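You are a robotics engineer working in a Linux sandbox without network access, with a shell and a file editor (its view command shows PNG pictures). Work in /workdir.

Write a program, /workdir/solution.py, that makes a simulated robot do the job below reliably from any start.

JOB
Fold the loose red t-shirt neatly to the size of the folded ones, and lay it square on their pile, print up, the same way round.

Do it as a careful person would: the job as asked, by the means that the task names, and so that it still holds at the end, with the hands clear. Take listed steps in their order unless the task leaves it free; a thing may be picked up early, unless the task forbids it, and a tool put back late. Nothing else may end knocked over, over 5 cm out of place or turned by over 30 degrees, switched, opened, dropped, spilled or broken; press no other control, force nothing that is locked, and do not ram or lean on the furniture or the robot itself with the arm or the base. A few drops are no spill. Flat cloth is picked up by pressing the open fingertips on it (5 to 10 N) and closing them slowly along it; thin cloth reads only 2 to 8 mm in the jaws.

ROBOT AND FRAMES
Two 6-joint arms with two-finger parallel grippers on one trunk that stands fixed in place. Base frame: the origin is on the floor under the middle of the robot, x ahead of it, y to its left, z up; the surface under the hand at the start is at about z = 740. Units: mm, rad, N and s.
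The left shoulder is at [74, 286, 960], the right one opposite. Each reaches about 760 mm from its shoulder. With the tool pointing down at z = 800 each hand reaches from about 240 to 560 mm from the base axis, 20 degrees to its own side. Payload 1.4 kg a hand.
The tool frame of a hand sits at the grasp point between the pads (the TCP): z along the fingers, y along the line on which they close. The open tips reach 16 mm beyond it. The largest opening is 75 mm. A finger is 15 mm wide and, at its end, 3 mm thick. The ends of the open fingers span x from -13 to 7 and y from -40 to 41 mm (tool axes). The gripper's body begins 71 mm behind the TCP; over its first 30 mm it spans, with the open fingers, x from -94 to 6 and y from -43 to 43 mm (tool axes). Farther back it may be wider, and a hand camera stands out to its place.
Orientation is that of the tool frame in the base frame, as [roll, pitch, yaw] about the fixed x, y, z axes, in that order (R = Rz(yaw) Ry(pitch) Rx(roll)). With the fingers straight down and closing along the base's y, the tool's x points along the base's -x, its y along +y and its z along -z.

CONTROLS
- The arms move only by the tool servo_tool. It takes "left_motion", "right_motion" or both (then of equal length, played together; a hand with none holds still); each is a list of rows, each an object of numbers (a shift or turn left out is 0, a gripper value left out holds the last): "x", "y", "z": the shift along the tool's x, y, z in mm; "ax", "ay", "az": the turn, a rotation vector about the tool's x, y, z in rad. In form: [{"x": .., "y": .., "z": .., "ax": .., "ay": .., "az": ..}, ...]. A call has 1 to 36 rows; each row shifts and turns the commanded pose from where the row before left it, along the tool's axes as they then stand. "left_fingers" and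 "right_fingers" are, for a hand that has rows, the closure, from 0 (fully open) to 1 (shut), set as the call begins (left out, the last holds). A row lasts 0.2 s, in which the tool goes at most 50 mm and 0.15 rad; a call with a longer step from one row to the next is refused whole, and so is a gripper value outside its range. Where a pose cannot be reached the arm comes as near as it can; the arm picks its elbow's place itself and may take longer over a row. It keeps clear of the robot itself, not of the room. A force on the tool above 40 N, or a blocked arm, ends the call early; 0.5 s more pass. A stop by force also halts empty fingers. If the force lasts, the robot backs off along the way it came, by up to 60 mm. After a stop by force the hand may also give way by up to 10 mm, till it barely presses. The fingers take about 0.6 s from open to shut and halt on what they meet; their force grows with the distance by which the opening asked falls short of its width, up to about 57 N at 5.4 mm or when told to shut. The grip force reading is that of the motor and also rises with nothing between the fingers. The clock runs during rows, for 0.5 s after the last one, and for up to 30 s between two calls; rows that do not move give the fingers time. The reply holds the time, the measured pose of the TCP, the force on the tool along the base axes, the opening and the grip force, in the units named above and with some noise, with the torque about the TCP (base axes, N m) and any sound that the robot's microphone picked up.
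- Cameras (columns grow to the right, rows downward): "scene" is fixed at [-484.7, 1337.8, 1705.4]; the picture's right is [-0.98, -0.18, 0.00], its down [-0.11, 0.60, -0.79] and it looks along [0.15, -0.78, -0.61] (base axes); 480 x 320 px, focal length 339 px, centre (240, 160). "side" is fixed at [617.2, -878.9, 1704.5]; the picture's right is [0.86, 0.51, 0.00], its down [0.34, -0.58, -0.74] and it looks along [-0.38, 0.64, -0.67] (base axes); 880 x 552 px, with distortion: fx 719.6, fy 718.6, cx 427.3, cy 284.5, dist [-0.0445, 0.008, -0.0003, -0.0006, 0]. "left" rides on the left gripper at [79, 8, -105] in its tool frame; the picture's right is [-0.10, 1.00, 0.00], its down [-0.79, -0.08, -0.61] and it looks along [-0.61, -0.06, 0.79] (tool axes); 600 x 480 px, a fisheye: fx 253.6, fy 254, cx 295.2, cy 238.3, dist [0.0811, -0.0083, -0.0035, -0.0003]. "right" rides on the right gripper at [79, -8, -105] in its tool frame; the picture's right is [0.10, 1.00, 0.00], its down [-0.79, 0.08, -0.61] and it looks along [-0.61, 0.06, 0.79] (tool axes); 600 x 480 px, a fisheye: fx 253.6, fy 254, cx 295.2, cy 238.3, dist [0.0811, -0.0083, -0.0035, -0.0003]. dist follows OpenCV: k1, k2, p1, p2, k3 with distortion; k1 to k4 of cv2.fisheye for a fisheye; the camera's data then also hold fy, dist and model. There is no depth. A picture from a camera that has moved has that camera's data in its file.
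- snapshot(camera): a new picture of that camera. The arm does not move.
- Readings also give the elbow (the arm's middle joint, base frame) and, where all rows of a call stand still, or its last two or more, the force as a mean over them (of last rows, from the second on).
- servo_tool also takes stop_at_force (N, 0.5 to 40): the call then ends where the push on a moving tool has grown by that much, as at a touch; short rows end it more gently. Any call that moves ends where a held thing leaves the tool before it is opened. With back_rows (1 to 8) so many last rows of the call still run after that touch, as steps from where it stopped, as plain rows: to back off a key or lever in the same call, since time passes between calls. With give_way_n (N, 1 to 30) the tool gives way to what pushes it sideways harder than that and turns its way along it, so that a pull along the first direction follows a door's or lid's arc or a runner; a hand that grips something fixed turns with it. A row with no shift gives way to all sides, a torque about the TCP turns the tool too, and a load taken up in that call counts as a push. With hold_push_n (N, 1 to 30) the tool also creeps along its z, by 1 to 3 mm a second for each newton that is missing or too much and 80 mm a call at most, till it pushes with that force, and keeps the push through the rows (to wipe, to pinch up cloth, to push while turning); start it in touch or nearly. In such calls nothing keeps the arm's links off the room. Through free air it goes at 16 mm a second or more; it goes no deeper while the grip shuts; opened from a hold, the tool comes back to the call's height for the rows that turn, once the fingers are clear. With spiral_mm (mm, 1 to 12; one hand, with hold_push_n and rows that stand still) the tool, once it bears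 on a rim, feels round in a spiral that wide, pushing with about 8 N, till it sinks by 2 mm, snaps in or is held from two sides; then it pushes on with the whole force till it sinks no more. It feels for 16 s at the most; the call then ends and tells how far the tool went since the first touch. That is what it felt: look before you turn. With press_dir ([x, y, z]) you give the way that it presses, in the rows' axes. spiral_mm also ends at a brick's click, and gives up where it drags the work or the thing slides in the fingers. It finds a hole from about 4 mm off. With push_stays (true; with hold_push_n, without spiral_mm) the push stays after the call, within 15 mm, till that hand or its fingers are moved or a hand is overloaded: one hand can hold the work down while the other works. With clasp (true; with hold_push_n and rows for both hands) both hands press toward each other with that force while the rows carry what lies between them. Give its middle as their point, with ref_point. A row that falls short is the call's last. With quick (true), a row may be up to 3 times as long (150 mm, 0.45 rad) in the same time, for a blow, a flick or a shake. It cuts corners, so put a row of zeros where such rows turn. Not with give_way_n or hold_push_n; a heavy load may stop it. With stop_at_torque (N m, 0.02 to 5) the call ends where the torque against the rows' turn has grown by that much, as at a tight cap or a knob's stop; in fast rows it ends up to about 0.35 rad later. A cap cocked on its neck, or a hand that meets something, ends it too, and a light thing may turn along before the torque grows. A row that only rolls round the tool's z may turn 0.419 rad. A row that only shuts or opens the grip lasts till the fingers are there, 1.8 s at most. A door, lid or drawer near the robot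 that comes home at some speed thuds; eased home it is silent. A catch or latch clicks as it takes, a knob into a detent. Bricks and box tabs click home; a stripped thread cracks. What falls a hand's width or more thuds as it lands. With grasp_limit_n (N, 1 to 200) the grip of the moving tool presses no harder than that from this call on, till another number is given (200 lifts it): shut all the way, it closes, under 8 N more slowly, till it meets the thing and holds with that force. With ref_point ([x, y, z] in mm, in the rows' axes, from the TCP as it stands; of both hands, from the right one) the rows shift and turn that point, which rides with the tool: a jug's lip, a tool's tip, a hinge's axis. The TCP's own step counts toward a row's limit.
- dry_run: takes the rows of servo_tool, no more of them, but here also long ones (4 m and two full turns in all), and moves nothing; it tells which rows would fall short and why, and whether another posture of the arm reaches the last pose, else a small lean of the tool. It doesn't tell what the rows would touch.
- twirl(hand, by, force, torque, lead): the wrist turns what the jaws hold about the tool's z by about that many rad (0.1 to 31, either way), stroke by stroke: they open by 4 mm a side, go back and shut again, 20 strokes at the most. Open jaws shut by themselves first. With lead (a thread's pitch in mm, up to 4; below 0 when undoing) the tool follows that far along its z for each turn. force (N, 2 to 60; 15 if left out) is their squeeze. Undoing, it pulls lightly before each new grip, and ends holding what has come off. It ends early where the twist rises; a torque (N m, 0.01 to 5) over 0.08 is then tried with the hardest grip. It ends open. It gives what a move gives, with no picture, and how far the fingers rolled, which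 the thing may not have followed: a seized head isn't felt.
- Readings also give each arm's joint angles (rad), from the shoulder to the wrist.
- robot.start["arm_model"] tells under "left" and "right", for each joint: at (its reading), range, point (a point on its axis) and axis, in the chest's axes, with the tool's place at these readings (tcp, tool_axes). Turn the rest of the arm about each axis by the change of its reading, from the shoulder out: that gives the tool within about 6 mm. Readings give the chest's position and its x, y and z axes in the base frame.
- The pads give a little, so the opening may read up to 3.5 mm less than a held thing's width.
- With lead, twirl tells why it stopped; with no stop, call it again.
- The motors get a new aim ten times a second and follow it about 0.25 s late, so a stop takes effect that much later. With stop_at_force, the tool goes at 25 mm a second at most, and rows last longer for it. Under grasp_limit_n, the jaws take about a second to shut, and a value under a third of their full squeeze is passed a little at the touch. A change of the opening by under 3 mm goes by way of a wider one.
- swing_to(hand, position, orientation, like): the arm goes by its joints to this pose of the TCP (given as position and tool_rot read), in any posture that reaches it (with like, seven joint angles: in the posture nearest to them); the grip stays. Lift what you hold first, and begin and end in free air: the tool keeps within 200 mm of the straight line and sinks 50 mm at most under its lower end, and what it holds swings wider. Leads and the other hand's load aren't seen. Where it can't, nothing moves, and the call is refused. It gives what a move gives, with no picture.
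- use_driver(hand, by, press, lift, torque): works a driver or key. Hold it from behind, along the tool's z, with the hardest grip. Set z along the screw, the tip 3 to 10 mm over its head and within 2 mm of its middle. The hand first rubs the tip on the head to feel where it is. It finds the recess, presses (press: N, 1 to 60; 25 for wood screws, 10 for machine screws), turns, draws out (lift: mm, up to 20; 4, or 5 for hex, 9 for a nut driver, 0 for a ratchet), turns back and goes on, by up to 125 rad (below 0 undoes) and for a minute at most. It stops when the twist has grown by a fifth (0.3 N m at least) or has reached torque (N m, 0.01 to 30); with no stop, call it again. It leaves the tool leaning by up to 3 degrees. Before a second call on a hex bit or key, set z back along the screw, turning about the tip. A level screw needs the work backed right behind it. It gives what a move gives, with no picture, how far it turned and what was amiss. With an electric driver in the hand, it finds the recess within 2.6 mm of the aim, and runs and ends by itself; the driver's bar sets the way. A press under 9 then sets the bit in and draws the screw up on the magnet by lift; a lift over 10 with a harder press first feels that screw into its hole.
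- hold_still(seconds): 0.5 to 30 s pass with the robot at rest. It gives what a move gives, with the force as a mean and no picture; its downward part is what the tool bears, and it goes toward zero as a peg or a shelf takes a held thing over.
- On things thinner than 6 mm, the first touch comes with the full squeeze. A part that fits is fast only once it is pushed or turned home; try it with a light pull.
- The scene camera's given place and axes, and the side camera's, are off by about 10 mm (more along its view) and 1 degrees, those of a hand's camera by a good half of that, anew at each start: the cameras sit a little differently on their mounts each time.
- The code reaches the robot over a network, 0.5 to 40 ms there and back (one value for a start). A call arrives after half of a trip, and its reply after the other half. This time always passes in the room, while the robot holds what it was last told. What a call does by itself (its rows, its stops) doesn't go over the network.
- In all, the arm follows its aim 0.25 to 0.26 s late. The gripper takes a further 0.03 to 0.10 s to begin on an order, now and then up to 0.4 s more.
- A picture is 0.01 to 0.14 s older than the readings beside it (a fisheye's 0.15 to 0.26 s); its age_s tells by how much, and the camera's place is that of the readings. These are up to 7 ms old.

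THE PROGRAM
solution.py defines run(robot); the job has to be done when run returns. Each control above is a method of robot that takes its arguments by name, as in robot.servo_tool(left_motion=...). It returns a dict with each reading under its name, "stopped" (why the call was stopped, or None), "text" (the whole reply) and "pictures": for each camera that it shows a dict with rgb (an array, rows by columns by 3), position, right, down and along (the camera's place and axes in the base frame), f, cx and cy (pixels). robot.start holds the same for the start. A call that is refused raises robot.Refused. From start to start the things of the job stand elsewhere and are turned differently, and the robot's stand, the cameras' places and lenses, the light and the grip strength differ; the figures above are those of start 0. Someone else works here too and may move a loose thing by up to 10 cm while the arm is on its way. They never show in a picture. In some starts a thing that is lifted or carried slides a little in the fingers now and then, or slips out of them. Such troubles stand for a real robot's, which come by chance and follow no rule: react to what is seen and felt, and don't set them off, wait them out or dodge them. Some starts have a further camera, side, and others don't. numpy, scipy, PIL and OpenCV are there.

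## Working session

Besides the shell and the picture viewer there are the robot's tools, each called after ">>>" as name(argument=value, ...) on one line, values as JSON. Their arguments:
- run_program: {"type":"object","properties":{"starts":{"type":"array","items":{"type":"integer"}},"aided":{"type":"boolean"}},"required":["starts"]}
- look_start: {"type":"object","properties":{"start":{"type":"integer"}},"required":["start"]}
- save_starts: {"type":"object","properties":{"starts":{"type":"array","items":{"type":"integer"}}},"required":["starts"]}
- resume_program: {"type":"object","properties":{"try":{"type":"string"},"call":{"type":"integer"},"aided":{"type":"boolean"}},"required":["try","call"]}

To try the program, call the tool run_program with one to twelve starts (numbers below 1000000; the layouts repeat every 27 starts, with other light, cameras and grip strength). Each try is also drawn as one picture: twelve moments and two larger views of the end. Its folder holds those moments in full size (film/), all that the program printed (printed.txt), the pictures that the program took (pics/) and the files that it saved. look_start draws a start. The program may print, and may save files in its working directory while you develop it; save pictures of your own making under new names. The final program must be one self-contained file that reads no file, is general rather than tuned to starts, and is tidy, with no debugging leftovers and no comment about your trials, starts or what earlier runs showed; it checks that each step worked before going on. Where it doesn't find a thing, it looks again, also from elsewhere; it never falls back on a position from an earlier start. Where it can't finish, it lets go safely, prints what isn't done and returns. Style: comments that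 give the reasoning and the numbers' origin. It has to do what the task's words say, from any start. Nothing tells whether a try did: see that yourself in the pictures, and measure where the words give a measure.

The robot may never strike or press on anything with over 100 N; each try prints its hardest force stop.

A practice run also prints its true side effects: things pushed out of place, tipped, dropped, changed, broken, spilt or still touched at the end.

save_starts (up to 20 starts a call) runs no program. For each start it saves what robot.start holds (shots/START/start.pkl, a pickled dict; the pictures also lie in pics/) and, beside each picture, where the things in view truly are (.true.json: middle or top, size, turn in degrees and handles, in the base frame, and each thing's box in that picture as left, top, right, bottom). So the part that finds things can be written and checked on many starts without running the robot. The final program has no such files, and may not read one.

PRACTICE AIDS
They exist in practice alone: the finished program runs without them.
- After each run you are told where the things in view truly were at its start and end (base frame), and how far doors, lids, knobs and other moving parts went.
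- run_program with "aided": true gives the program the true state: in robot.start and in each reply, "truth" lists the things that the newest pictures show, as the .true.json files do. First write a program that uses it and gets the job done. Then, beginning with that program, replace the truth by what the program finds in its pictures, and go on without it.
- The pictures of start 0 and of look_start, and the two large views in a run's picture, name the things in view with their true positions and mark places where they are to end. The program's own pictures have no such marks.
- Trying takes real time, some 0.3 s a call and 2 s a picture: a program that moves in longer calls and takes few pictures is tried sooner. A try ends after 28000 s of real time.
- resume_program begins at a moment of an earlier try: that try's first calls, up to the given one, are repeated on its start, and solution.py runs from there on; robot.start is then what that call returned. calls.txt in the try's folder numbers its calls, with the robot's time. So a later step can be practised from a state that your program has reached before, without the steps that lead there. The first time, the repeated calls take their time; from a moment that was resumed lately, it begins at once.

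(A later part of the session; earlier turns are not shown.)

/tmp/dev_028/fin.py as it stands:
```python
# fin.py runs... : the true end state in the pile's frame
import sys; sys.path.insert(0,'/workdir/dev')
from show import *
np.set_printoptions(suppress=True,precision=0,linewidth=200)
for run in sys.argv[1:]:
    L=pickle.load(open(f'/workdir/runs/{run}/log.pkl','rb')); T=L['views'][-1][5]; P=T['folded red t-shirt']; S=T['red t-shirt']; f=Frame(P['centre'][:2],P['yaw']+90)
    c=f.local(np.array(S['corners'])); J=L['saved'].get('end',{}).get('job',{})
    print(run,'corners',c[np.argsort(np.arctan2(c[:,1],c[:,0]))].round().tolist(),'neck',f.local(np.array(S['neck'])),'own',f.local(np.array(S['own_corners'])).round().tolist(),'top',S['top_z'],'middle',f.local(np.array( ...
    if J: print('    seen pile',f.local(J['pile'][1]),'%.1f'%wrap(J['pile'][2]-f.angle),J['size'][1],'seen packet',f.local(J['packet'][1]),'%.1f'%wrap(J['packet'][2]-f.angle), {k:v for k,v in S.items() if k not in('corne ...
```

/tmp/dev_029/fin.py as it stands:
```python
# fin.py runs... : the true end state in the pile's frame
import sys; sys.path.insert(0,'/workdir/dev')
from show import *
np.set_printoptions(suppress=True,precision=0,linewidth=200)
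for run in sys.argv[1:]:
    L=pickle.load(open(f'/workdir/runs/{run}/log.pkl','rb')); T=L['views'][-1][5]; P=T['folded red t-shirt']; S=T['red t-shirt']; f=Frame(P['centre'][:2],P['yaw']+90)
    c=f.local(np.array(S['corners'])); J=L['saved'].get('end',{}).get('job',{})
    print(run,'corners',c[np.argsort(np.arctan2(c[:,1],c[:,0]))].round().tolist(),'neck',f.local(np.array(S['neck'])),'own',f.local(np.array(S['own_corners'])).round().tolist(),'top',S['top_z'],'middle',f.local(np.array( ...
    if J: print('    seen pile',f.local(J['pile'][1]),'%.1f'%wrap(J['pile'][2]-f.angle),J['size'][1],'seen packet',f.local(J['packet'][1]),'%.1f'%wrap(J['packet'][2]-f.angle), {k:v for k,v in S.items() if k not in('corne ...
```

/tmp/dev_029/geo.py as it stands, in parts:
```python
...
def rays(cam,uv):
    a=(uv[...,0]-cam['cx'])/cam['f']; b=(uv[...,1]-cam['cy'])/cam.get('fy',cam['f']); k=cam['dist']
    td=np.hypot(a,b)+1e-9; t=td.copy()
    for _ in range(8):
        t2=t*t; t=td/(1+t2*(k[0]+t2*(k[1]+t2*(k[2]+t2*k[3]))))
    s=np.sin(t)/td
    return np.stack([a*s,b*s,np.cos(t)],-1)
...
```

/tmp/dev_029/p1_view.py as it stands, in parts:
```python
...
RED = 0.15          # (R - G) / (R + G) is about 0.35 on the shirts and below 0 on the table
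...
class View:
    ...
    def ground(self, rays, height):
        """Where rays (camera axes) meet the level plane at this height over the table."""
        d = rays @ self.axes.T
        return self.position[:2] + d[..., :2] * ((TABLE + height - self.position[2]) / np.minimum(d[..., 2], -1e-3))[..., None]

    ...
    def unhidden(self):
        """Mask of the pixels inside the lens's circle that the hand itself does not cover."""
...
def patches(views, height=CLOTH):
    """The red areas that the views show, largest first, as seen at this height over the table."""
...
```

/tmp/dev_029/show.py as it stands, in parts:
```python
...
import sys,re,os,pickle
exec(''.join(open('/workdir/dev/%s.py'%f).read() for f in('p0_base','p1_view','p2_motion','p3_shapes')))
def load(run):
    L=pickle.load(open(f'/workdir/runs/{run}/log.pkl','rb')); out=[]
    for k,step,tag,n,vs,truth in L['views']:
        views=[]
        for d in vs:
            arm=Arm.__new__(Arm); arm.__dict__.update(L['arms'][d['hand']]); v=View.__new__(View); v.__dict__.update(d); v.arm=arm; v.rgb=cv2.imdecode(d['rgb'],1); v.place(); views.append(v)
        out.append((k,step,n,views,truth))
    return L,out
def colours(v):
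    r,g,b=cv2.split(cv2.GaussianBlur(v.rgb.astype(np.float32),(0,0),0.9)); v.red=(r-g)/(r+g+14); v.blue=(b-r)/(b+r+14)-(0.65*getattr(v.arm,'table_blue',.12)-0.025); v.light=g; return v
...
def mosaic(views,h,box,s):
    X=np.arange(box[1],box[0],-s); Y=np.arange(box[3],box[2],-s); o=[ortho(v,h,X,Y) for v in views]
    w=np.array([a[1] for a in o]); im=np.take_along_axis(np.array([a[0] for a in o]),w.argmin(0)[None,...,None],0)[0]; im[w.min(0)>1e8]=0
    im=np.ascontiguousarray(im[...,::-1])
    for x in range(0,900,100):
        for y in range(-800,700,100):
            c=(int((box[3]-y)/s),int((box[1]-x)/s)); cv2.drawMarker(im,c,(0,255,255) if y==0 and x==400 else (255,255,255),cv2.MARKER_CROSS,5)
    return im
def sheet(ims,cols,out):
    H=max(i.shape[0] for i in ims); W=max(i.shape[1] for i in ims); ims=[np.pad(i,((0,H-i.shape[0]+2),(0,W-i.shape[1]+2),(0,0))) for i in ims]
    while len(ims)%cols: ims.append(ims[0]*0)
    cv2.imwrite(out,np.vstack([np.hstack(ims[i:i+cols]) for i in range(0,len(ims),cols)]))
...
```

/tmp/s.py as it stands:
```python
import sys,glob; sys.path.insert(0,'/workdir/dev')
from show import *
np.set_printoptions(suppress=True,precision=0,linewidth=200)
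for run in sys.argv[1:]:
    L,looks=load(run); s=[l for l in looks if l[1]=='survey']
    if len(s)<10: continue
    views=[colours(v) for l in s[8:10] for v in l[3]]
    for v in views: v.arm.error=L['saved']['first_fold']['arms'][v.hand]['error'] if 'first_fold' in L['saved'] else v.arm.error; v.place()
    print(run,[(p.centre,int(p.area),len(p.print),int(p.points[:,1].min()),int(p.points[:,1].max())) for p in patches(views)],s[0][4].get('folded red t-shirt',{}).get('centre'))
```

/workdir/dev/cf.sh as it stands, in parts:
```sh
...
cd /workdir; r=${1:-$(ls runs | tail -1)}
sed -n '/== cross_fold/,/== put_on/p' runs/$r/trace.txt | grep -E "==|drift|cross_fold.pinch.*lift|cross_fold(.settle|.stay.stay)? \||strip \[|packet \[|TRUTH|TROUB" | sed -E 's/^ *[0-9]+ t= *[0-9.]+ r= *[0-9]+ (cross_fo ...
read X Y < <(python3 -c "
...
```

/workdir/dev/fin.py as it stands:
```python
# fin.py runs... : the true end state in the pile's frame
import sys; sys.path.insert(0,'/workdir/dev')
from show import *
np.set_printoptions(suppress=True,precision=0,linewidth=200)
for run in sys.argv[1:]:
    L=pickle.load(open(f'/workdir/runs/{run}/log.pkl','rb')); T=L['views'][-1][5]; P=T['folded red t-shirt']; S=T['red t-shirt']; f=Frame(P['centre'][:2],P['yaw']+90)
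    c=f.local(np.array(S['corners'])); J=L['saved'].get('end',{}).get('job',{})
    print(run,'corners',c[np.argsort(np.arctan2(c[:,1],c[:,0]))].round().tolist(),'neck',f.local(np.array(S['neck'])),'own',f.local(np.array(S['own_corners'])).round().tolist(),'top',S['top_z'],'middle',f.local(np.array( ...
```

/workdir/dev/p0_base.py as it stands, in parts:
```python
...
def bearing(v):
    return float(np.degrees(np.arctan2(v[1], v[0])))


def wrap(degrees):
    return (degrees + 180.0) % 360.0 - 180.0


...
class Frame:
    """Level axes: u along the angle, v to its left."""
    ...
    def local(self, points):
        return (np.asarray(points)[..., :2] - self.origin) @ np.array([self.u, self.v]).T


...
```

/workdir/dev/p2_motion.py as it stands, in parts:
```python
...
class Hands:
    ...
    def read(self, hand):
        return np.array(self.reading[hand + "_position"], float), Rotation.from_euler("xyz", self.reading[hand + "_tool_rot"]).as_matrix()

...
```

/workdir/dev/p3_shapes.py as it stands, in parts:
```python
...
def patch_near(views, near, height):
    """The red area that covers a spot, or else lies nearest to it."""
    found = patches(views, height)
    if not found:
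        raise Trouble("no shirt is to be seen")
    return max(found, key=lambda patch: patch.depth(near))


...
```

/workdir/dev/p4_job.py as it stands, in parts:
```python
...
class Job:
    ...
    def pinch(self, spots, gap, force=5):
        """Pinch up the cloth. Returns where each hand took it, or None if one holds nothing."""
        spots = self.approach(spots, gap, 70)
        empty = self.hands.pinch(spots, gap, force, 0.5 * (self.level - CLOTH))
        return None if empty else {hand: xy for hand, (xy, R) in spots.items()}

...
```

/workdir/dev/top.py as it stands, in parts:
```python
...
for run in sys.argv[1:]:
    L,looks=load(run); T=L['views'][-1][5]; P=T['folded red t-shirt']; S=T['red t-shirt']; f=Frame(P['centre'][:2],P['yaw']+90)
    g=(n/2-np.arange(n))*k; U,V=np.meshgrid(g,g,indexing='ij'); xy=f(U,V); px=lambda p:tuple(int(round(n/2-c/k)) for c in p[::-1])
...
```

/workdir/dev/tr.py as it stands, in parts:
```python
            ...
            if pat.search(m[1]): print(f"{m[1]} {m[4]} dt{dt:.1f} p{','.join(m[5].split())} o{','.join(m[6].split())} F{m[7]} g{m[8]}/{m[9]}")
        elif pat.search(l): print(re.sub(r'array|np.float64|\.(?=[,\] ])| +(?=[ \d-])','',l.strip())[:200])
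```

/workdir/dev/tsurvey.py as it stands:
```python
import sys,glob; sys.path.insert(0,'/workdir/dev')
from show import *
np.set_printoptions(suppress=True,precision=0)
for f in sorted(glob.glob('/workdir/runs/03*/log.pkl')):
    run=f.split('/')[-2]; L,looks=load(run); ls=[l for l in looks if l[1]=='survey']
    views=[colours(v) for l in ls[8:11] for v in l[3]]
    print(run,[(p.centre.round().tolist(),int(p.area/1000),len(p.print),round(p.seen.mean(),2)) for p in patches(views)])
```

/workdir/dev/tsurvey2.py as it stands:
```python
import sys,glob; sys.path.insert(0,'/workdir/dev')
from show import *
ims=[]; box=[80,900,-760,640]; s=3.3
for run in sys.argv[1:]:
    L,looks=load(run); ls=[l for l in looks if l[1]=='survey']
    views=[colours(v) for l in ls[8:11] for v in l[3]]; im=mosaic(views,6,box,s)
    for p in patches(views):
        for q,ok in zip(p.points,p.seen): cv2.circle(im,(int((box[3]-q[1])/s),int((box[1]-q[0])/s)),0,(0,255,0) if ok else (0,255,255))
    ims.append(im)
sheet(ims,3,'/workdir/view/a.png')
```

```bash
cd /workdir; R="033_start38 033_start28 033_start30 033_start32 033_start34 033_start51"; python3 dev/fin.py $R; for r in 40 44; do grep -h -E -A0 "TROUBLE|rectangle|cross_fold.*(n[0-9])|drift" runs/033_start$r/trace.txt | sed -n '/second_fold/,$p' | cut -c1-260 | sed 's/cross_fold.//' | grep -v turn_strip.slide | head -24; echo; done; bash dev/row.sh $R
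```

```text
033_start38 corners [[-63.0, -68.0], [123.0, -67.0], [126.0, 117.0], [-72.0, 110.0]] neck [125.  34.] own [[126.0, 64.0], [131.0, 12.0], [53.0, 84.0], [62.0, -7.0]] top 816.0 middle [24. 28.]
033_start28 corners [[-101.0, -82.0], [91.0, -113.0], [128.0, 73.0], [-83.0, 95.0]] neck [104. -17.] own [[121.0, 29.0], [95.0, -49.0], [44.0, 42.0], [-47.0, 4.0]] top 818.0 middle [-1. -5.]
033_start30 corners [[-101.0, -84.0], [107.0, -104.0], [130.0, 73.0], [-87.0, 92.0]] neck [ 84. -18.] own [[123.0, 17.0], [112.0, -49.0], [23.0, 45.0], [-51.0, -3.0]] top 822.0 middle [-6. -4.]
033_start32 corners [[-97.0, -91.0], [83.0, -96.0], [87.0, 96.0], [-105.0, 86.0]] neck [95. -0.] own [[84.0, 31.0], [83.0, -12.0], [32.0, 39.0], [31.0, -34.0]] top 819.0 middle [-9. -0.]
033_start34 corners [[-97.0, -86.0], [107.0, -79.0], [101.0, 102.0], [-114.0, 92.0]] neck [85. 18.] own [[103.0, 46.0], [106.0, -20.0], [11.0, 60.0], [-62.0, -1.0]] top 821.0 middle [-16.   8.]
033_start51 corners [[-103.0, -75.0], [97.0, -66.0], [91.0, 108.0], [-112.0, 103.0]] neck [78. 22.] own [[88.0, 39.0], [95.0, -1.0], [-5.0, 85.0], [-74.0, -1.0]] top 830.0 middle [-22.  20.]
    rectangle@second_fold  [536.  13.] -90.1 [436.2 182. ]
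--
    rectangle@turn_strip  [536.  13.] -90.1 [436.2 182. ]
    drift@approach [486.6 143.1] [-2.8 -7.9]
    drift@approach [ 535.9 -165. ] [-4.3  2.4]
    rectangle@turn_strip  [465.  23.] 182.5 [440.2 181.2]
124 t=153.4 r=1345 take_corner.pinch.approach.travel | l n7 [268  78  90] off[  5 -10  16] F[1 0 0] g45.2 
    drift@approach [263.3  88.3] [ -5.  -11.7]
126 t=154.9 r=1349 take_corner.pinch.pinch.touch.travel | l n2 [262  66  35] off[  4 -11  16] F[1 0 2] g45.2 
127 t=155.7 r=1352 take_corner.pinch.pinch.touch.settle | l n1 [257  75  18] off[  2 -12  14] F[ 1 -1  0] g45.2 
128 t=157.8 r=1380 take_corner.pinch.pinch.touch.stay.stay | l n8 [259  74   1] off[  4 -12  -2] F[-2  0  7] g45.2 
129 t=160.8 r=1440 take_corner.pinch.pinch.stay.stay | l n1 [270  73   3] off[ 15 -13  -1] F[-1  1  8] g4.1 
130 t=161.5 r=1461 take_corner.pinch.pinch.lift_off | l n1 [265  77  10] off[10 -9 -3] F[ 0 -1  0] g3.8 
131 t=163.3 r=1506 | l n6 [267  84  18] off[ 3 -4  3] F[ 1 -1  1] g3.5 
132 t=165.4 r=1544 take_corner.pinch.approach.travel | r n7 [268 -55  82] off[-2  4  7] F[-2 -2  0] g44.7 
    drift@approach [270. -59.] [-13.3  17.8]
134 t=166.9 r=1569 take_corner.pinch.pinch.touch.travel | r n2 [260 -32  31] off[ 3  9 10] F[0 0 1] g44.7 
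135 t=167.7 r=1581 take_corner.pinch.pinch.touch.settle | r n1 [255 -40  17] off[1 9 8] F[0 0 0] g44.7 
136 t=169.0 r=1601 take_corner.pinch.pinch.touch.stay.stay | r n8 [256 -40   7] off[ 2 10 -2] F[1 1 2] g44.7  right hand out of reach, approached as far as the arm can: row 4 (row 4: the arm would meet the robot's body; short by 0.0 mm and 0.0 rad)
    TROUBLE a move was cut short: out of reach
--
    TROUBLE a move was cut short: out of reach
--
    rectangle@turn_strip  [454.  30.] 181.0 [435.  181.9]

    rectangle@second_fold  [532.  30.] -92.2 [438.3 194.8]
--
    rectangle@turn_strip  [532.  30.] -92.2 [438.3 194.8]
    drift@approach [486.6 161.9] [-2.2 -7.2]
    drift@approach [ 524.9 -147.8] [-0.5  3.1]
    rectangle@turn_strip  [462.  28.] 183.0 [443.3 189.1]
120 t=141.5 r=1117 take_corner.pinch.approach.travel | l n7 [274  90  84] off[ 5 -7 13] F[ 0  1 -1] g45.4 
    drift@approach [268.5  95.9] [ -3.3 -11.4]
122 t=143.0 r=1121 take_corner.pinch.pinch.touch.travel | l n2 [272  79  30] off[ 6 -7 14] F[0 0 0] g45.4 
123 t=143.7 r=1125 take_corner.pinch.pinch.touch.settle | l n1 [267  85  15] off[ 6 -7 13] F[ 0 -1  1] g45.4 
124 t=145.8 r=1151 take_corner.pinch.pinch.touch.stay.stay | l n8 [268  84   6] off[ 7 -8  4] F[-2  1  7] g45.4 
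125 t=148.1 r=1183 take_corner.pinch.pinch.stay.stay | l n1 [278  83   7] off[16 -8  5] F[0 1 8] g3.4 
126 t=149.0 r=1191 take_corner.pinch.pinch.lift_off | l n1 [275  86  13] off[12 -7 -1] F[ 0 -1  0] g3.8 
127 t=150.5 r=1208 | l n5 [275  90  15] off[ 4 -6  5] F[0 0 3] g3.6 
128 t=152.5 r=1227 take_corner.pinch.approach.travel | r n7 [265 -52  85] off[ 5  9 10] F[1 0 1] g44.9 
    drift@approach [261.  -60.7] [-17.7  26.8]
    TROUBLE the shirt does not lie where it was seen
--
    rectangle@turn_strip  [450.  34.] 182.0 [434.4 194.9]
138 t=162.8 r=1288 take_corner.pinch.approach.travel | l n7 [262  95  73] off[-3 -3  1] F[ 0 -1  1] g44.5 
    drift@approach [263.8  96.9] [ 1.7 -9.4]
140 t=164.3 r=1294 take_corner.pinch.pinch.touch.travel | l n2 [262  84  18] off[-5 -5  1] F[0 1 1] g44.5 
141 t=165.0 r=1301 take_corner.pinch.pinch.touch.settle | l n1 [265  88  13] off[-7 -6  0] F[-2  0  1] g44.5 
142 t=165.7 r=1308 take_corner.pinch.pinch.touch.settle | l n1 [267  90  13] off[-7 -5 -1] F[ 0 -1  0] g44.5 
```

View /workdir/view/a.png

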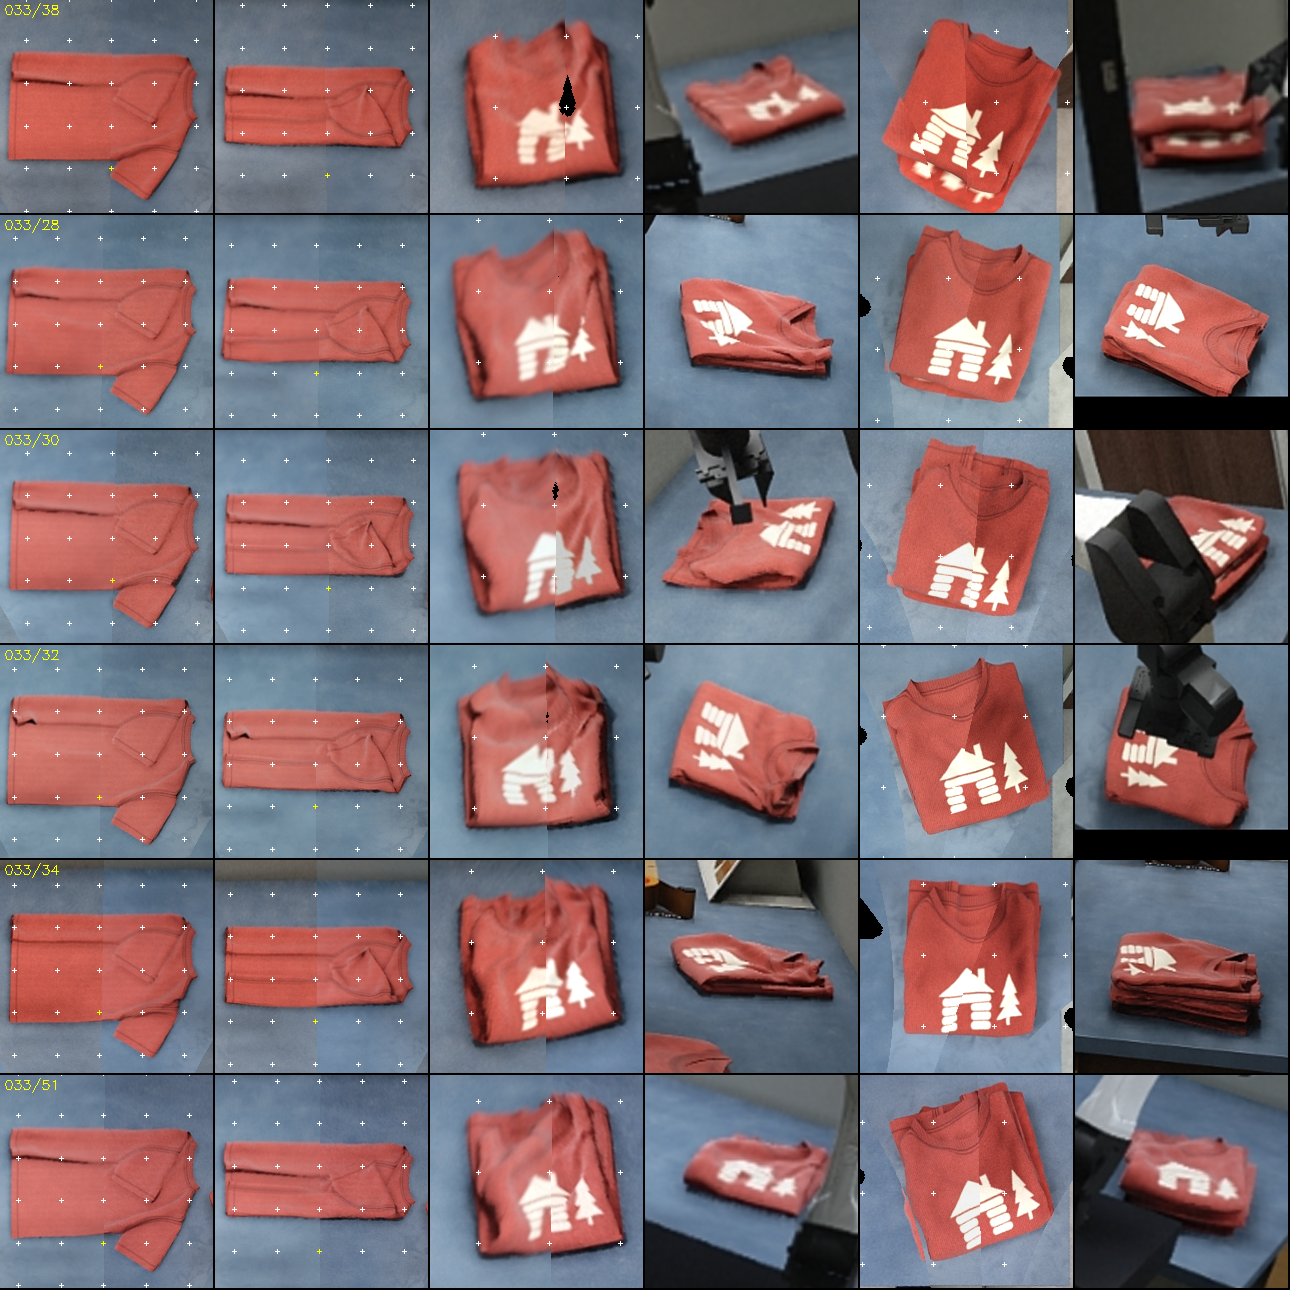

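```bash
cd /workdir; cat > dev/tcorner.py <<'E'
import sys,glob; sys.path.insert(0,'/workdir/dev')
from show import *
ims=[]; s=0.9
for run in sys.argv[1:]:
    L,looks=load(run); ls=[l for l in looks if l[1]=='cross_fold']
    i=next(i for i,l in enumerate(ls) if len(l[3])==1)
    old=max(patches([colours(v) for v in ls[i-1][3]],12),key=lambda p:p.area); c=old.centre
    box=[190,400,c[1]-140,c[1]+140]; px=lambda q:(int((box[3]-q[1])/s),int((box[1]-q[0])/s))
    for l in (ls[i-1],ls[i],ls[i+1]):
        im=mosaic(l[3],12,box,s)
        for q in old.points: cv2.circle(im,px(q),0,(0,255,255))
        if len(l[3])==1:
            p=patch_near([colours(l[3][0])],c,12)
            for q in p.points[p.seen]: cv2.circle(im,px(q),0,(0,255,0))
            cv2.circle(im,px(l[3][0].position),4,(255,255,255))
        T=l[4]['red t-shirt']
        for q in T['corners']+[T['neck']]: cv2.circle(im,px(q),3,(255,0,0))
        cv2.putText(im,run,(4,14),0,0.45,(0,255,255),1); ims.append(im)
sheet(ims,3,'/workdir/view/a.png')
E
python3 dev/tcorner.py 033_start44 033_start40 033_start32 033_start30; for r in runs/03[013]*; do echo -n "$r "; sed -n '/take_corner/,$p' $r/trace.txt | grep -m2 drift | cut -c19-60 | tr '\n' ' '; echo; done
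```

```text
runs/030_start27  [270.7  80. ] [-6.3 -6.1]  [266.7 -76.8] [-13.2  12. ] 
runs/030_start29 
runs/030_start46 
runs/031_start29  [275.3  63.9] [-6.9 -7.7]  [272.1 -93.7] [-8.6 19.1] 
runs/031_start35  [268.1 108.9] [-3.7 -4.1]  [266.9 -45.3] [-13.4  14.4] 
runs/031_start38 
runs/031_start40  [251.5  47.3] [-4.2 -7.5]  [267.  -63.5] [-19.2  10.4] 
runs/031_start45  [274.7  72.3] [-5.3 -5.3]  [270.2 -87.1] [-11.8  14.8] 
runs/031_start46  [269.6  98.7] [-2.9 -3. ]  [268.7 -64.8] [-6.6 13.3] 
runs/033_start28  [268.4  76.1] [-6.5 -6. ]  [266.2 -79.3] [-14.2  23.3] 
runs/033_start30  [268.4 103.2] [-7.4 -4.1]  [262.8 -52.2] [-3.9 13.8] 
runs/033_start32  [259.2  71.1] [-5.  -3.5]  [265.6 -85. ] [ 6.5 12.2] 
runs/033_start34  [266.6  72.9] [-5.8 -7. ]  [266.4 -74.7] [10.2 19.4] 
runs/033_start38  [296.2 100.3] [-5.  -5.3]  [299.7 -55.3] [-14.1  23. ] 
runs/033_start39 
runs/033_start40  [263.3  88.3] [ -5.  -11.7]  [270. -59.] [-13.3  17.8] 
runs/033_start44  [268.5  95.9] [ -3.3 -11.4]  [261.  -60.7] [-17.7  26.8] 
runs/033_start51  [299.5  80.2] [-7.7 -5.5]  [298.3 -68.2] [-4.5 12.8] 
```

View /workdir/view/a.png

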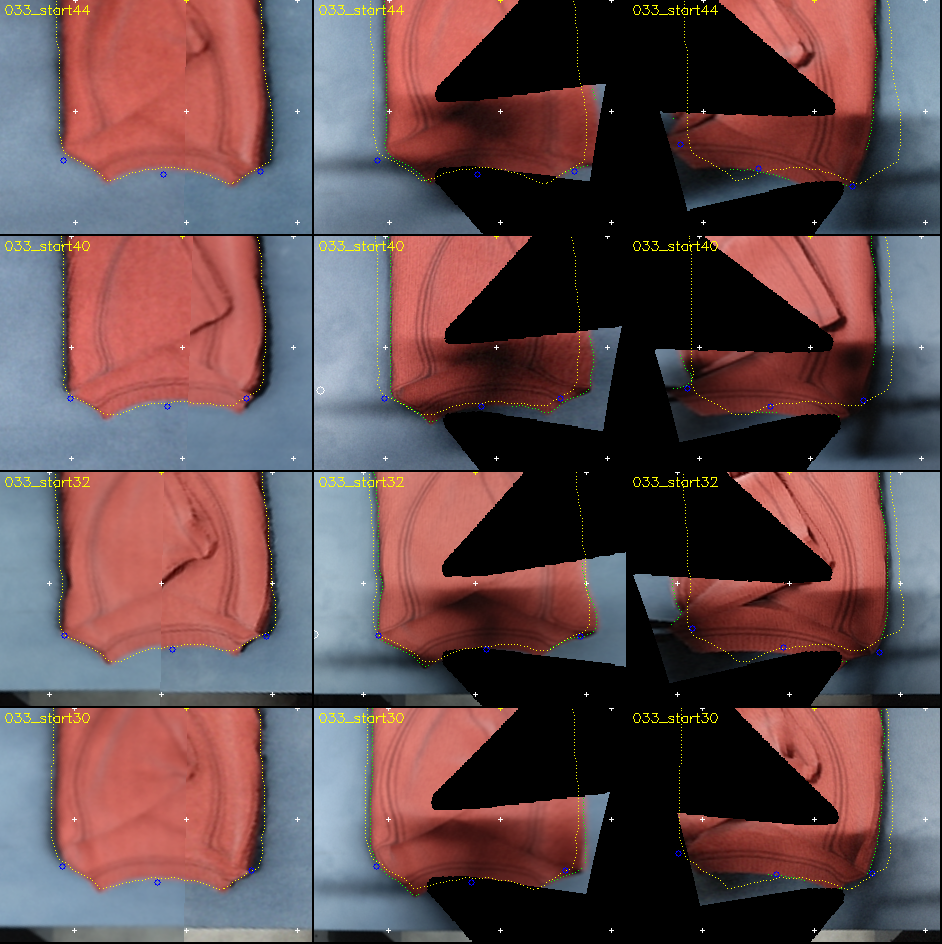

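```bash
cd /workdir; sed -i "s#runs/03\*/log#runs/033*/log#" dev/tsurvey.py; python3 dev/tsurvey.py | sed 's/np.float64//g'; python3 dev/tsurvey2.py 033_start39 033_start34 033_start38;  for r in 38 51 34 32; do echo $r; sed -n '/== put_on_pile/,/== inspect/p' runs/033_start$r/trace.txt | grep -v "^ *{" | grep -v side | cut -c1-170 | sed 's/put_on_pile.//' | grep -v look_down; done
```

```text
033_start28 [([491.0, 25.0], 120, 2358, (1.0)), ([451.0, -423.0], 40, 3173, (1.0)), ([414.0, 454.0], 25, 112, (0.87))]
033_start30 [([481.0, 73.0], 119, 2380, (1.0)), ([443.0, -339.0], 38, 3059, (1.0)), ([420.0, 492.0], 20, 246, (0.62)), ([761.0, -724.0], 5, 0, (0.0))]
033_start32 [([509.0, 44.0], 119, 2096, (1.0)), ([465.0, -419.0], 40, 2010, (1.0)), ([403.0, 455.0], 24, 105, (0.76))]
033_start34 [([385.0, -41.0], 119, 2366, (1.0)), ([412.0, -470.0], 39, 1621, (0.75)), ([351.0, 401.0], 26, 244, (0.93)), ([631.0, 533.0], 5, 0, (0.0))]
033_start38 [([543.0, 51.0], 121, 2388, (1.0)), ([620.0, -691.0], 50, 0, (0.0)), ([595.0, -353.0], 41, 3001, (1.0)), ([498.0, 492.0], 21, 95, (0.94))]
033_start39 [([439.0, -61.0], 128, 1929, (1.0)), ([389.0, 425.0], 64, 200, (0.48)), ([328.0, -474.0], 32, 0, (0.44)), ([643.0, 527.0], 18, 122, (0.0)), ([482.0, -724.0], 11, 0, (0.19))]
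033_start40 [([442.0, 71.0], 117, 2558, (1.0)), ([336.0, -361.0], 48, 2109, (0.75)), ([383.0, 495.0], 18, 3, (0.57))]
033_start44 [([447.0, 39.0], 122, 2380, (1.0)), ([442.0, -348.0], 39, 2965, (1.0)), ([372.0, 494.0], 22, 61, (0.73))]
033_start51 [([462.0, 83.0], 118, 2463, (1.0)), ([635.0, -696.0], 45, 0, (0.0)), ([451.0, -367.0], 40, 3011, (1.0)), ([479.0, 494.0], 13, 5, (0.49))]
38
== after call 142
    packet_in@find_pile  [ 580. -348.] -14.5 [214.9 181.9]
    packet_in@ [609.  39.] 7.5 [223.9 204.8]
147 t=185.7 r=1667 pinch.approach.travel | r n8 [514 -71  76] off[-7 -7  1] F[-1  0 -1] g46.8 
    drift@approach [521.2 -63.1] [-1.  14.8]
149 t=187.2 r=1671 pinch.pinch.touch.travel | r n2 [520 -53  33] off[-1 -5  8] F[1 0 1] g46.8 
150 t=187.9 r=1679 pinch.pinch.touch.settle | r n1 [519 -49  20] off[-2 -5  6] F[ 0 -1  0] g46.8 
151 t=190.1 r=1720 pinch.pinch.touch.stay.stay | r n8 [518 -48   7] off[-2 -4 -7] F[-4 -2  4] g46.9 
152 t=193.9 r=1802 pinch.pinch.stay.stay | r n1 [532 -34   6] off[11  9 -8] F[-1 -1  5] g5.7 
153 t=194.7 r=1819 pinch.pinch.lift_off | r n1 [528 -36   9] off[ 7  7 -8] F[1 0 2] g5.7 
154 t=195.8 r=1846 | r n3 [522 -41  58] off[ -8  -5 -14] F[2 0 0] g5.5 
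155 t=203.9 r=2023 | r n36 [ 545 -411   94] off[ -5  -3 -11] F[ 2 -1 -1] g4.3 
156 t=205.4 r=2052 | r n5 [ 486 -396   59] off[-1 -6 -1] F[ 0 -1  0] g4.3 
157 t=206.1 r=2068 settle | r n1 [ 486 -393   57] off[-3 -9 -4] F[ 2 -1  1] g4.3 
158 t=207.5 r=2100 stay.stay | r n1 [ 485 -392   56] off[-3 -7 -5] F[ 2 -1  0] g36.3 
159 t=208.2 r=2111 | r n1 [ 462 -401   80] off[ -4  -4 -11] F[ 1 -1  0] g36.3 
    TRUTH ('own_corners', [[701.0, -372.0, 782.0], [682.0, -421.0, 788.0], [645.0, -321.0, 798.0], [612.0, -406.0, 791.0]]) ('neck', [687.0, -399.0, 793.0]) ('top_z', 816
== inspect after call 160
51
== after call 141
    packet_in@find_pile  [ 440. -365.] 16.1 [215.1 181.7]
    packet_in@ [600.  10.] 7.3 [222.2 199.8]
146 t=187.7 r=1666 pinch.approach.travel | r n8 [521 -96  80] off[-10  -6   5] F[-2 -1  0] g46.0 
    drift@approach [530.1 -89.7] [-6.2 11.5]
148 t=189.2 r=1671 pinch.pinch.touch.travel | r n2 [521 -81  33] off[-3 -3  9] F[0 0 0] g46.0 
149 t=189.9 r=1674 pinch.pinch.touch.settle | r n1 [520 -80  20] off[-7 -4  6] F[-3  0  0] g46.0 
150 t=190.7 r=1683 pinch.pinch.touch.settle | r n1 [524 -79  19] off[-6 -4  3] F[-4 -1  0] g46.0 
151 t=192.8 r=1716 pinch.pinch.touch.stay.stay | r n8 [524 -75   8] off[-6 -1 -7] F[-3 -3  4] g46.0 
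152 t=196.4 r=1786 pinch.pinch.stay.stay | r n1 [538 -64   6] off[ 8 10 -9] F[-1 -1  5] g5.7 
153 t=197.2 r=1801 pinch.pinch.lift_off | r n1 [536 -65   8] off[  6   9 -11] F[1 0 2] g5.7 
154 t=198.3 r=1826 | r n3 [524 -68  59] off[ -9  -3 -13] F[ 3  1 -2] g5.3 
155 t=204.4 r=1966 | r n27 [ 374 -447   59] off[-6 -3 -1] F[0 1 0] g5.3 
156 t=205.2 r=1981 settle | r n1 [ 375 -446   58] off[-10  -3  -3] F[0 1 0] g5.3 
157 t=205.9 r=1997 settle | r n1 [ 376 -444   58] off[-13  -3  -4] F[-2  0  0] g5.3 
158 t=206.7 r=2011 settle | r n1 [ 380 -445   59] off[-12  -4  -5] F[-2  2  1] g5.3 
159 t=207.6 r=2029 stay.stay | r n1 [ 381 -445   59] off[-12  -4  -5] F[-1  0  0] g36.5 
160 t=208.3 r=2043 | r n1 [ 367 -460   80] off[-13   3 -14] F[ 0  1 -2] g36.5 
    TRUTH ('own_corners', [[518.0, -298.0, 792.0], [536.0, -335.0, 799.0], [416.0, -280.0, 807.0], [373.0, -381.0, 791.0]]) ('neck', [513.0, -317.0, 797.0]) ('top_z', 830
== inspect after call 161
34
== after call 138
    packet_in@find_pile  [ 394. -473.] -4.6 [214.6 181.6]
    packet_in@ [575.   8.] 7.1 [220.  210.5]
143 t=187.4 r=1653 pinch.approach.travel | r n10 [ 502 -100   79] off[-3 -5  4] F[-3  0  0] g45.6 
    drift@approach [505.6 -95. ] [-4.8 12.7]
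145 t=188.9 r=1657 pinch.pinch.touch.travel | r n2 [503 -84  33] off[ 2 -2  9] F[1 0 0] g45.6 
146 t=189.7 r=1663 pinch.pinch.touch.settle | r n1 [502 -82  23] off[ 2 -1  9] F[0 0 0] g45.6 
147 t=191.8 r=1701 pinch.pinch.touch.stay.stay | r n8 [501 -80   7] off[ 1  0 -7] F[-2 -3  5] g45.9 
148 t=195.1 r=1771 pinch.pinch.stay.stay | r n1 [513 -68   7] off[13 12 -7] F[ 0 -1  6] g5.8 
149 t=196.0 r=1790 pinch.pinch.lift_off | r n1 [509 -70   9] off[10 11 -9] F[0 1 3] g5.8 
150 t=197.2 r=1816 | r n3 [504 -75  61] off[ -7  -6 -11] F[ 1  1 -1] g5.8 
151 t=205.1 r=1991 | r n36 [ 322 -532   82] off[-4 -5 -9] F[ 1 -1  0] g5.4 
152 t=206.1 r=2011 | r n2 [ 308 -538   61] off[-1 -7  1] F[1 0 0] g5.4 
153 t=206.9 r=2027 settle | r n1 [ 307 -534   57] off[-3 -9 -2] F[ 1 -1  0] g5.4 
154 t=207.6 r=2040 settle | r n1 [ 308 -531   57] off[-5 -9 -5] F[ 0 -1  0] g5.4 
155 t=208.6 r=2054 stay.stay | r n1 [ 307 -529   56] off[-6 -7 -6] F[ 0 -1  0] g35.7 
156 t=209.4 r=2065 | r n1 [ 289 -539   83] off[-5 -1 -9] F[ 0  2 -1] g35.7 
    TRUTH ('own_corners', [[505.0, -431.0, 792.0], [503.0, -497.0, 790.0], [414.0, -411.0, 804.0], [337.0, -467.0, 796.0]]) ('neck', [485.0, -458.0, 787.0]) ('top_z', 821
== inspect after call 157
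32
== after call 140
    packet_in@find_pile  [ 457. -414.] 16.2 [214.2 180.7]
    packet_in@ [586.  15.] 3.9 [217.1 201.7]
145 t=181.9 r=1636 pinch.approach.travel | r n9 [507 -84  81] off[ 2 -5  6] F[-4 -1  0] g46.0 
    drift@approach [504.5 -78.6] [-3.2 12. ]
147 t=183.4 r=1640 pinch.pinch.touch.travel | r n2 [507 -69  33] off[ 6 -2  9] F[0 1 1] g46.0 
148 t=184.1 r=1647 pinch.pinch.touch.settle | r n1 [503 -65  24] off[ 6  0 10] F[1 0 2] g46.0 
149 t=186.2 r=1683 pinch.pinch.touch.stay.stay | r n8 [500 -64   7] off[ 4  0 -7] F[-4 -2  4] g46.0 
150 t=189.6 r=1764 pinch.pinch.stay.stay | r n1 [514 -52   6] off[17 12 -8] F[-2 -1  5] g6.3 
151 t=190.3 r=1781 pinch.pinch.lift_off | r n1 [512 -52   8] off[16 12 -9] F[2 0 2] g6.3 
152 t=191.4 r=1806 | r n3 [502 -61  60] off[-10  -6 -12] F[2 0 0] g6.1 
153 t=198.4 r=1966 | r n31 [ 397 -504   62] off[-3 -6  2] F[ 2 -1  0] g6.3 
154 t=199.2 r=1983 settle | r n1 [ 396 -501   57] off[-6 -9 -2] F[ 2 -1  1] g6.3 
155 t=199.9 r=1997 settle | r n1 [ 396 -499   56] off[-8 -9 -5] F[ 1 -1  0] g6.3 
156 t=205.4 r=2072 stay.stay | r n1 [ 396 -499   56] off[-8 -9 -5] F[ 0  0 -1] g36.1 
157 t=206.2 r=2087 | r n1 [ 386 -513   80] off[ -7  -2 -11] F[-1  1  0] g36.1 
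    TRUTH ('own_corners', [[531.0, -361.0, 791.0], [542.0, -403.0, 798.0], [479.0, -368.0, 800.0], [498.0, -438.0, 791.0]]) ('neck', [550.0, -388.0, 796.0]) ('top_z', 819
== inspect after call 158
```

View /workdir/view/a.png

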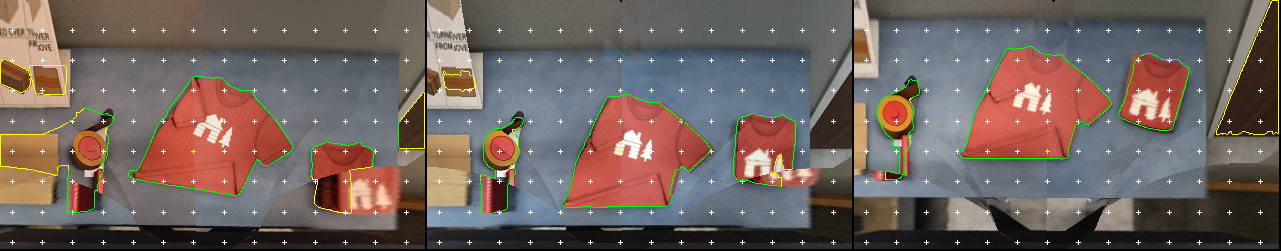

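```bash
cd /workdir; cat > dev/tcol.py <<'E'
import sys,glob; sys.path.insert(0,'/workdir/dev')
from show import *
np.set_printoptions(suppress=True,precision=2,linewidth=200)
for f in sorted(glob.glob('/workdir/runs/03[13]*/log.pkl')):
    run=f.split('/')[-2]; L,looks=load(run); ls=[l for l in looks if l[1]=='survey']
    for v in ls[10][3]:
        colours(v); r,g,b=cv2.split(cv2.GaussianBlur(v.rgb.astype(np.float32),(0,0),0.9)); H,W=r.shape
        xy=v.ground(v.rays(np.stack(np.meshgrid(np.arange(W),np.arange(H)),-1).astype(float)),6); c=ls[10][4]['red t-shirt']['centre']
        red=cv2.erode((v.red>RED).astype(np.uint8),np.ones((5,5),np.uint8)).astype(bool)&v.unhidden()
        sh=red&(np.linalg.norm(xy-c[:2],axis=-1)<200); ot=red&((xy[...,1]<-680)|(xy[...,1]>c[1]+500))
        hue=(g-b)/(r-b+1e-3)
        print(run,v.hand[0],'shirt red',np.percentile(v.red[sh],(1,50)),'hue',np.percentile(hue[sh],(50,99)),'| other',ot.sum(),*(('red',np.percentile(v.red[ot],(50,95)),'hue',np.percentile(hue[ot],(5,50))) if ot.sum()>300 else ()))
E
python3 dev/tcol.py
```

```text
031_start29 l shirt red [0.26 0.29] hue [0.09 0.11] | other 876 red [0.24 0.55] hue [0.06 0.35]
031_start29 r shirt red [0.27 0.33] hue [0.1  0.11] | other 15823 red [0.18 0.2 ] hue [0.3  0.33]
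031_start35 l shirt red [0.3  0.33] hue [0.13 0.15] | other 2662 red [0.18 0.27] hue [0.24 0.43]
031_start35 r shirt red [0.16 0.24] hue [0.14 0.17] | other 4971 red [0.17 0.18] hue [0.24 0.27]
031_start38 l shirt red [0.3  0.33] hue [0.11 0.12] | other 3482 red [0.18 0.27] hue [0.3  0.35]
031_start38 r shirt red [0.26 0.32] hue [0.1  0.11] | other 28430 red [0.2  0.23] hue [0.29 0.32]
031_start40 l shirt red [0.26 0.29] hue [0.06 0.08] | other 306 red [0.22 0.22] hue [0.46 0.47]
031_start40 r shirt red [0.19 0.25] hue [0.06 0.08] | other 90
031_start45 l shirt red [0.28 0.32] hue [0.1  0.11] | other 1633 red [0.17 0.25] hue [0.32 0.35]
031_start45 r shirt red [0.26 0.31] hue [0.1  0.12] | other 23124 red [0.18 0.21] hue [0.29 0.33]
031_start46 l shirt red [0.29 0.32] hue [0.1  0.12] | other 487 red [0.24 0.25] hue [0.43 0.45]
031_start46 r shirt red [0.21 0.28] hue [0.1  0.12] | other 21272 red [0.19 0.21] hue [0.2  0.23]
033_start28 l shirt red [0.25 0.28] hue [0.09 0.1 ] | other 218
033_start28 r shirt red [0.22 0.28] hue [0.09 0.11] | other 9514 red [0.17 0.19] hue [0.35 0.37]
033_start30 l shirt red [0.23 0.25] hue [0.08 0.1 ] | other 119
033_start30 r shirt red [0.16 0.26] hue [0.1  0.14] | other 13715 red [0.18 0.2 ] hue [0.28 0.33]
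033_start32 l shirt red [0.21 0.24] hue [0.1  0.12] | other 167
033_start32 r shirt red [0.18 0.24] hue [0.1  0.11] | other 5834 red [0.17 0.18] hue [0.3  0.34]
033_start34 l shirt red [0.29 0.32] hue [0.09 0.11] | other 1653 red [0.18 0.26] hue [0.31 0.35]
033_start34 r shirt red [0.26 0.31] hue [0.06 0.08] | other 8096 red [0.17 0.19] hue [0.27 0.3 ]
033_start38 l shirt red [0.3  0.33] hue [0.11 0.12] | other 3466 red [0.18 0.27] hue [0.3  0.35]
033_start38 r shirt red [0.26 0.32] hue [0.1  0.11] | other 28346 red [0.2  0.22] hue [0.29 0.32]
033_start39 l shirt red [0.32 0.35] hue [0.15 0.17] | other 17514 red [0.19 0.29] hue [0.34 0.46]
033_start39 r shirt red [0.28 0.34] hue [0.13 0.15] | other 16592 red [0.21 0.25] hue [0.3  0.32]
033_start40 l shirt red [0.26 0.29] hue [0.06 0.08] | other 306 red [0.22 0.23] hue [0.46 0.47]
033_start40 r shirt red [0.19 0.25] hue [0.06 0.08] | other 91
033_start44 l shirt red [0.28 0.3 ] hue [0.07 0.09] | other 348 red [0.22 0.23] hue [0.45 0.46]
033_start44 r shirt red [0.23 0.28] hue [0.08 0.1 ] | other 235
033_start51 l shirt red [0.25 0.28] hue [0.06 0.07] | other 348 red [0.18 0.22] hue [0.29 0.33]
033_start51 r shirt red [0.22 0.27] hue [0.03 0.05] | other 30926 red [0.19 0.22] hue [0.23 0.27]
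```

```bash
cd /workdir; cat > dev/ttrans.py <<'E'
import sys,glob,re; sys.path.insert(0,'/workdir/dev')
from show import *
np.set_printoptions(suppress=True,precision=0,linewidth=220)
def fr(T,toward):
    c=np.array(T['corners'])[:,:2]; m=c.mean(0); l=Frame(m,toward).local(c); o=np.argsort(np.arctan2(l[:,1],l[:,0])); c=c[o]  # near right, far right, far left, near left
    return Frame(m,bearing((c[1]-c[0])+(c[2]-c[3]))),c,bearing(c[3]-c[0])-90
for f in sorted(glob.glob('/workdir/runs/0[3-9]*/log.pkl')):
    run=f.split('/')[-2]; L=pickle.load(open(f,'rb')); S=L['saved']
    if 'inspect' not in S or 'put_on_pile' not in S or (len(sys.argv)>1 and not re.search(sys.argv[1],run)): continue
    t=open(f[:-7]+'trace.txt').read().split('== put_on_pile')[1].split('== inspect')[0]
    tips=[(l.split()[-1] if 0 else l,np.array(re.search(r'\| r n\d+ \[(.*?)\]',l).group(1).split(),float)) for l in t.split('\n') if '| r n' in l]
    g0=[p for l,p in tips if 'pinch.pinch.stay' in l][-1]; g1=[p for l,p in tips if 'put_on_pile.stay' in l][-1]
    seen=[l for l in t.split('\n') if 'packet_in@put' in l][-1].split('put_on_pile')[1]; sv=[float(x) for x in re.findall(r'-?[\d.]+',seen)]
    T0=S['put_on_pile']['truth']; T1=L['views'][-1][5]; P=T0['folded red t-shirt']; pf=Frame(P['centre'][:2],P['yaw']+90); P1=T1['folded red t-shirt']
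    a,ca,fa=fr(T0['red t-shirt'],0); b,cb,fb=fr(T1['red t-shirt'],pf.angle); sp=Frame(*S['inspect']['job']['pile'][1:])
    print(run[:3]+'/'+run[9:],'pile',np.array(P['centre'][:2]),'%3.0f'%pf.angle,'moved %2.0f'%np.linalg.norm(np.array(P1['centre'])-P['centre']),'seen',pf.local(sp.origin),'%4.1f'%(sp.angle-pf.angle),'| pk',a.origin,'%4.1f fold %4.1f seen %4.1f'%(a.angle,fa,sv[2]),a.local(np.array(sv[:2])),'grip',a.local(g0),'->',b.local(g1),'| end',pf.local(b.origin),'side %4.1f fold %4.1f'%(wrap(b.angle-pf.angle),wrap(fb-pf.angle)),'g',pf.local(g1))
E
python3 dev/ttrans.py
```

```text
030/27 pile [ 400. -462.]  17 moved  0 seen [-4. -5.]  0.6 | pk [594.  12.]  0.7 fold -0.3 seen  1.4 [4. 1.] grip [-75. -59.] -> [-77. -72.] | end [ -3. -11.] side -1.4 fold  0.3 g [-82. -81.]
031/29 pile [ 389. -515.]   9 moved  0 seen [-5. -2.] -0.2 | pk [585.  10.]  7.2 fold  6.1 seen  5.3 [-6.  2.] grip [-81. -64.] -> [-89. -70.] | end [-1. -3.] side  1.9 fold  2.2 g [-88. -76.]
031/35 pile [ 364. -326.]  -1 moved  0 seen [-4. -2.]  0.7 | pk [574.  37.]  6.7 fold  6.5 seen  7.5 [3. 3.] grip [-78. -54.] -> [-91. -57.] | end [  2. -14.] side  1.6 fold  1.7 g [-87. -74.]
031/45 pile [ 478. -382.]  -8 moved  0 seen [-1. -3.]  0.3 | pk [588.   6.]  8.3 fold  9.6 seen  8.0 [-2.  1.] grip [-76. -68.] -> [-85. -82.] | end [ 7. -4.] side -4.1 fold -5.4 g [-84. -79.]
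031/46 pile [ 467. -352.] -11 moved  0 seen [-5. -0.] -0.2 | pk [573.  25.]  5.8 fold  7.3 seen  5.6 [3. 1.] grip [-73. -61.] -> [-84. -72.] | end [  4. -15.] side -8.4 fold -6.5 g [-90. -73.]
033/28 pile [ 442. -420.]  -7 moved  0 seen [-3. -0.] -0.6 | pk [564.  16.]  7.6 fold  7.9 seen 10.5 [4. 6.] grip [-76. -61.] -> [-86. -68.] | end [ 9. -7.] side -7.4 fold -5.7 g [-85. -63.]
033/30 pile [ 434. -334.]  -8 moved  0 seen [-5. -3.] -1.5 | pk [570.  22.]  8.9 fold 11.8 seen  9.3 [-3.  1.] grip [-79. -63.] -> [-94. -68.] | end [12. -6.] side -5.3 fold -4.8 g [-88. -65.]
033/32 pile [ 459. -414.]  16 moved  0 seen [-2.  0.]  0.2 | pk [582.  15.]  6.1 fold  4.9 seen  3.9 [ 4. -0.] grip [-74. -59.] -> [-77. -62.] | end [-8. -1.] side  0.7 fold  2.7 g [-84. -64.]
033/34 pile [ 399. -470.]  -4 moved  0 seen [-5. -4.] -0.6 | pk [578.   5.]  6.7 fold 11.9 seen  7.1 [-2.  4.] grip [-73. -65.] -> [-90. -69.] | end [-1.  7.] side  2.4 fold  5.3 g [-88. -65.]
033/38 pile [ 584. -349.] -14 moved 33 seen [-4. -0.] -0.5 | pk [606.  40.]  5.3 fold  5.2 seen  7.5 [ 3. -1.] grip [-80. -66.] -> [-88. -73.] | end [ 15. -12.] side -11.8 fold -10.1 g [-86. -66.]
033/51 pile [ 444. -360.]  16 moved  0 seen [-5. -3.]  0.1 | pk [600.  12.]  6.5 fold  7.6 seen  7.3 [-0. -2.] grip [-70. -68.] -> [-80. -79.] | end [-6. 17.] side  1.9 fold  3.0 g [-84. -64.]
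```

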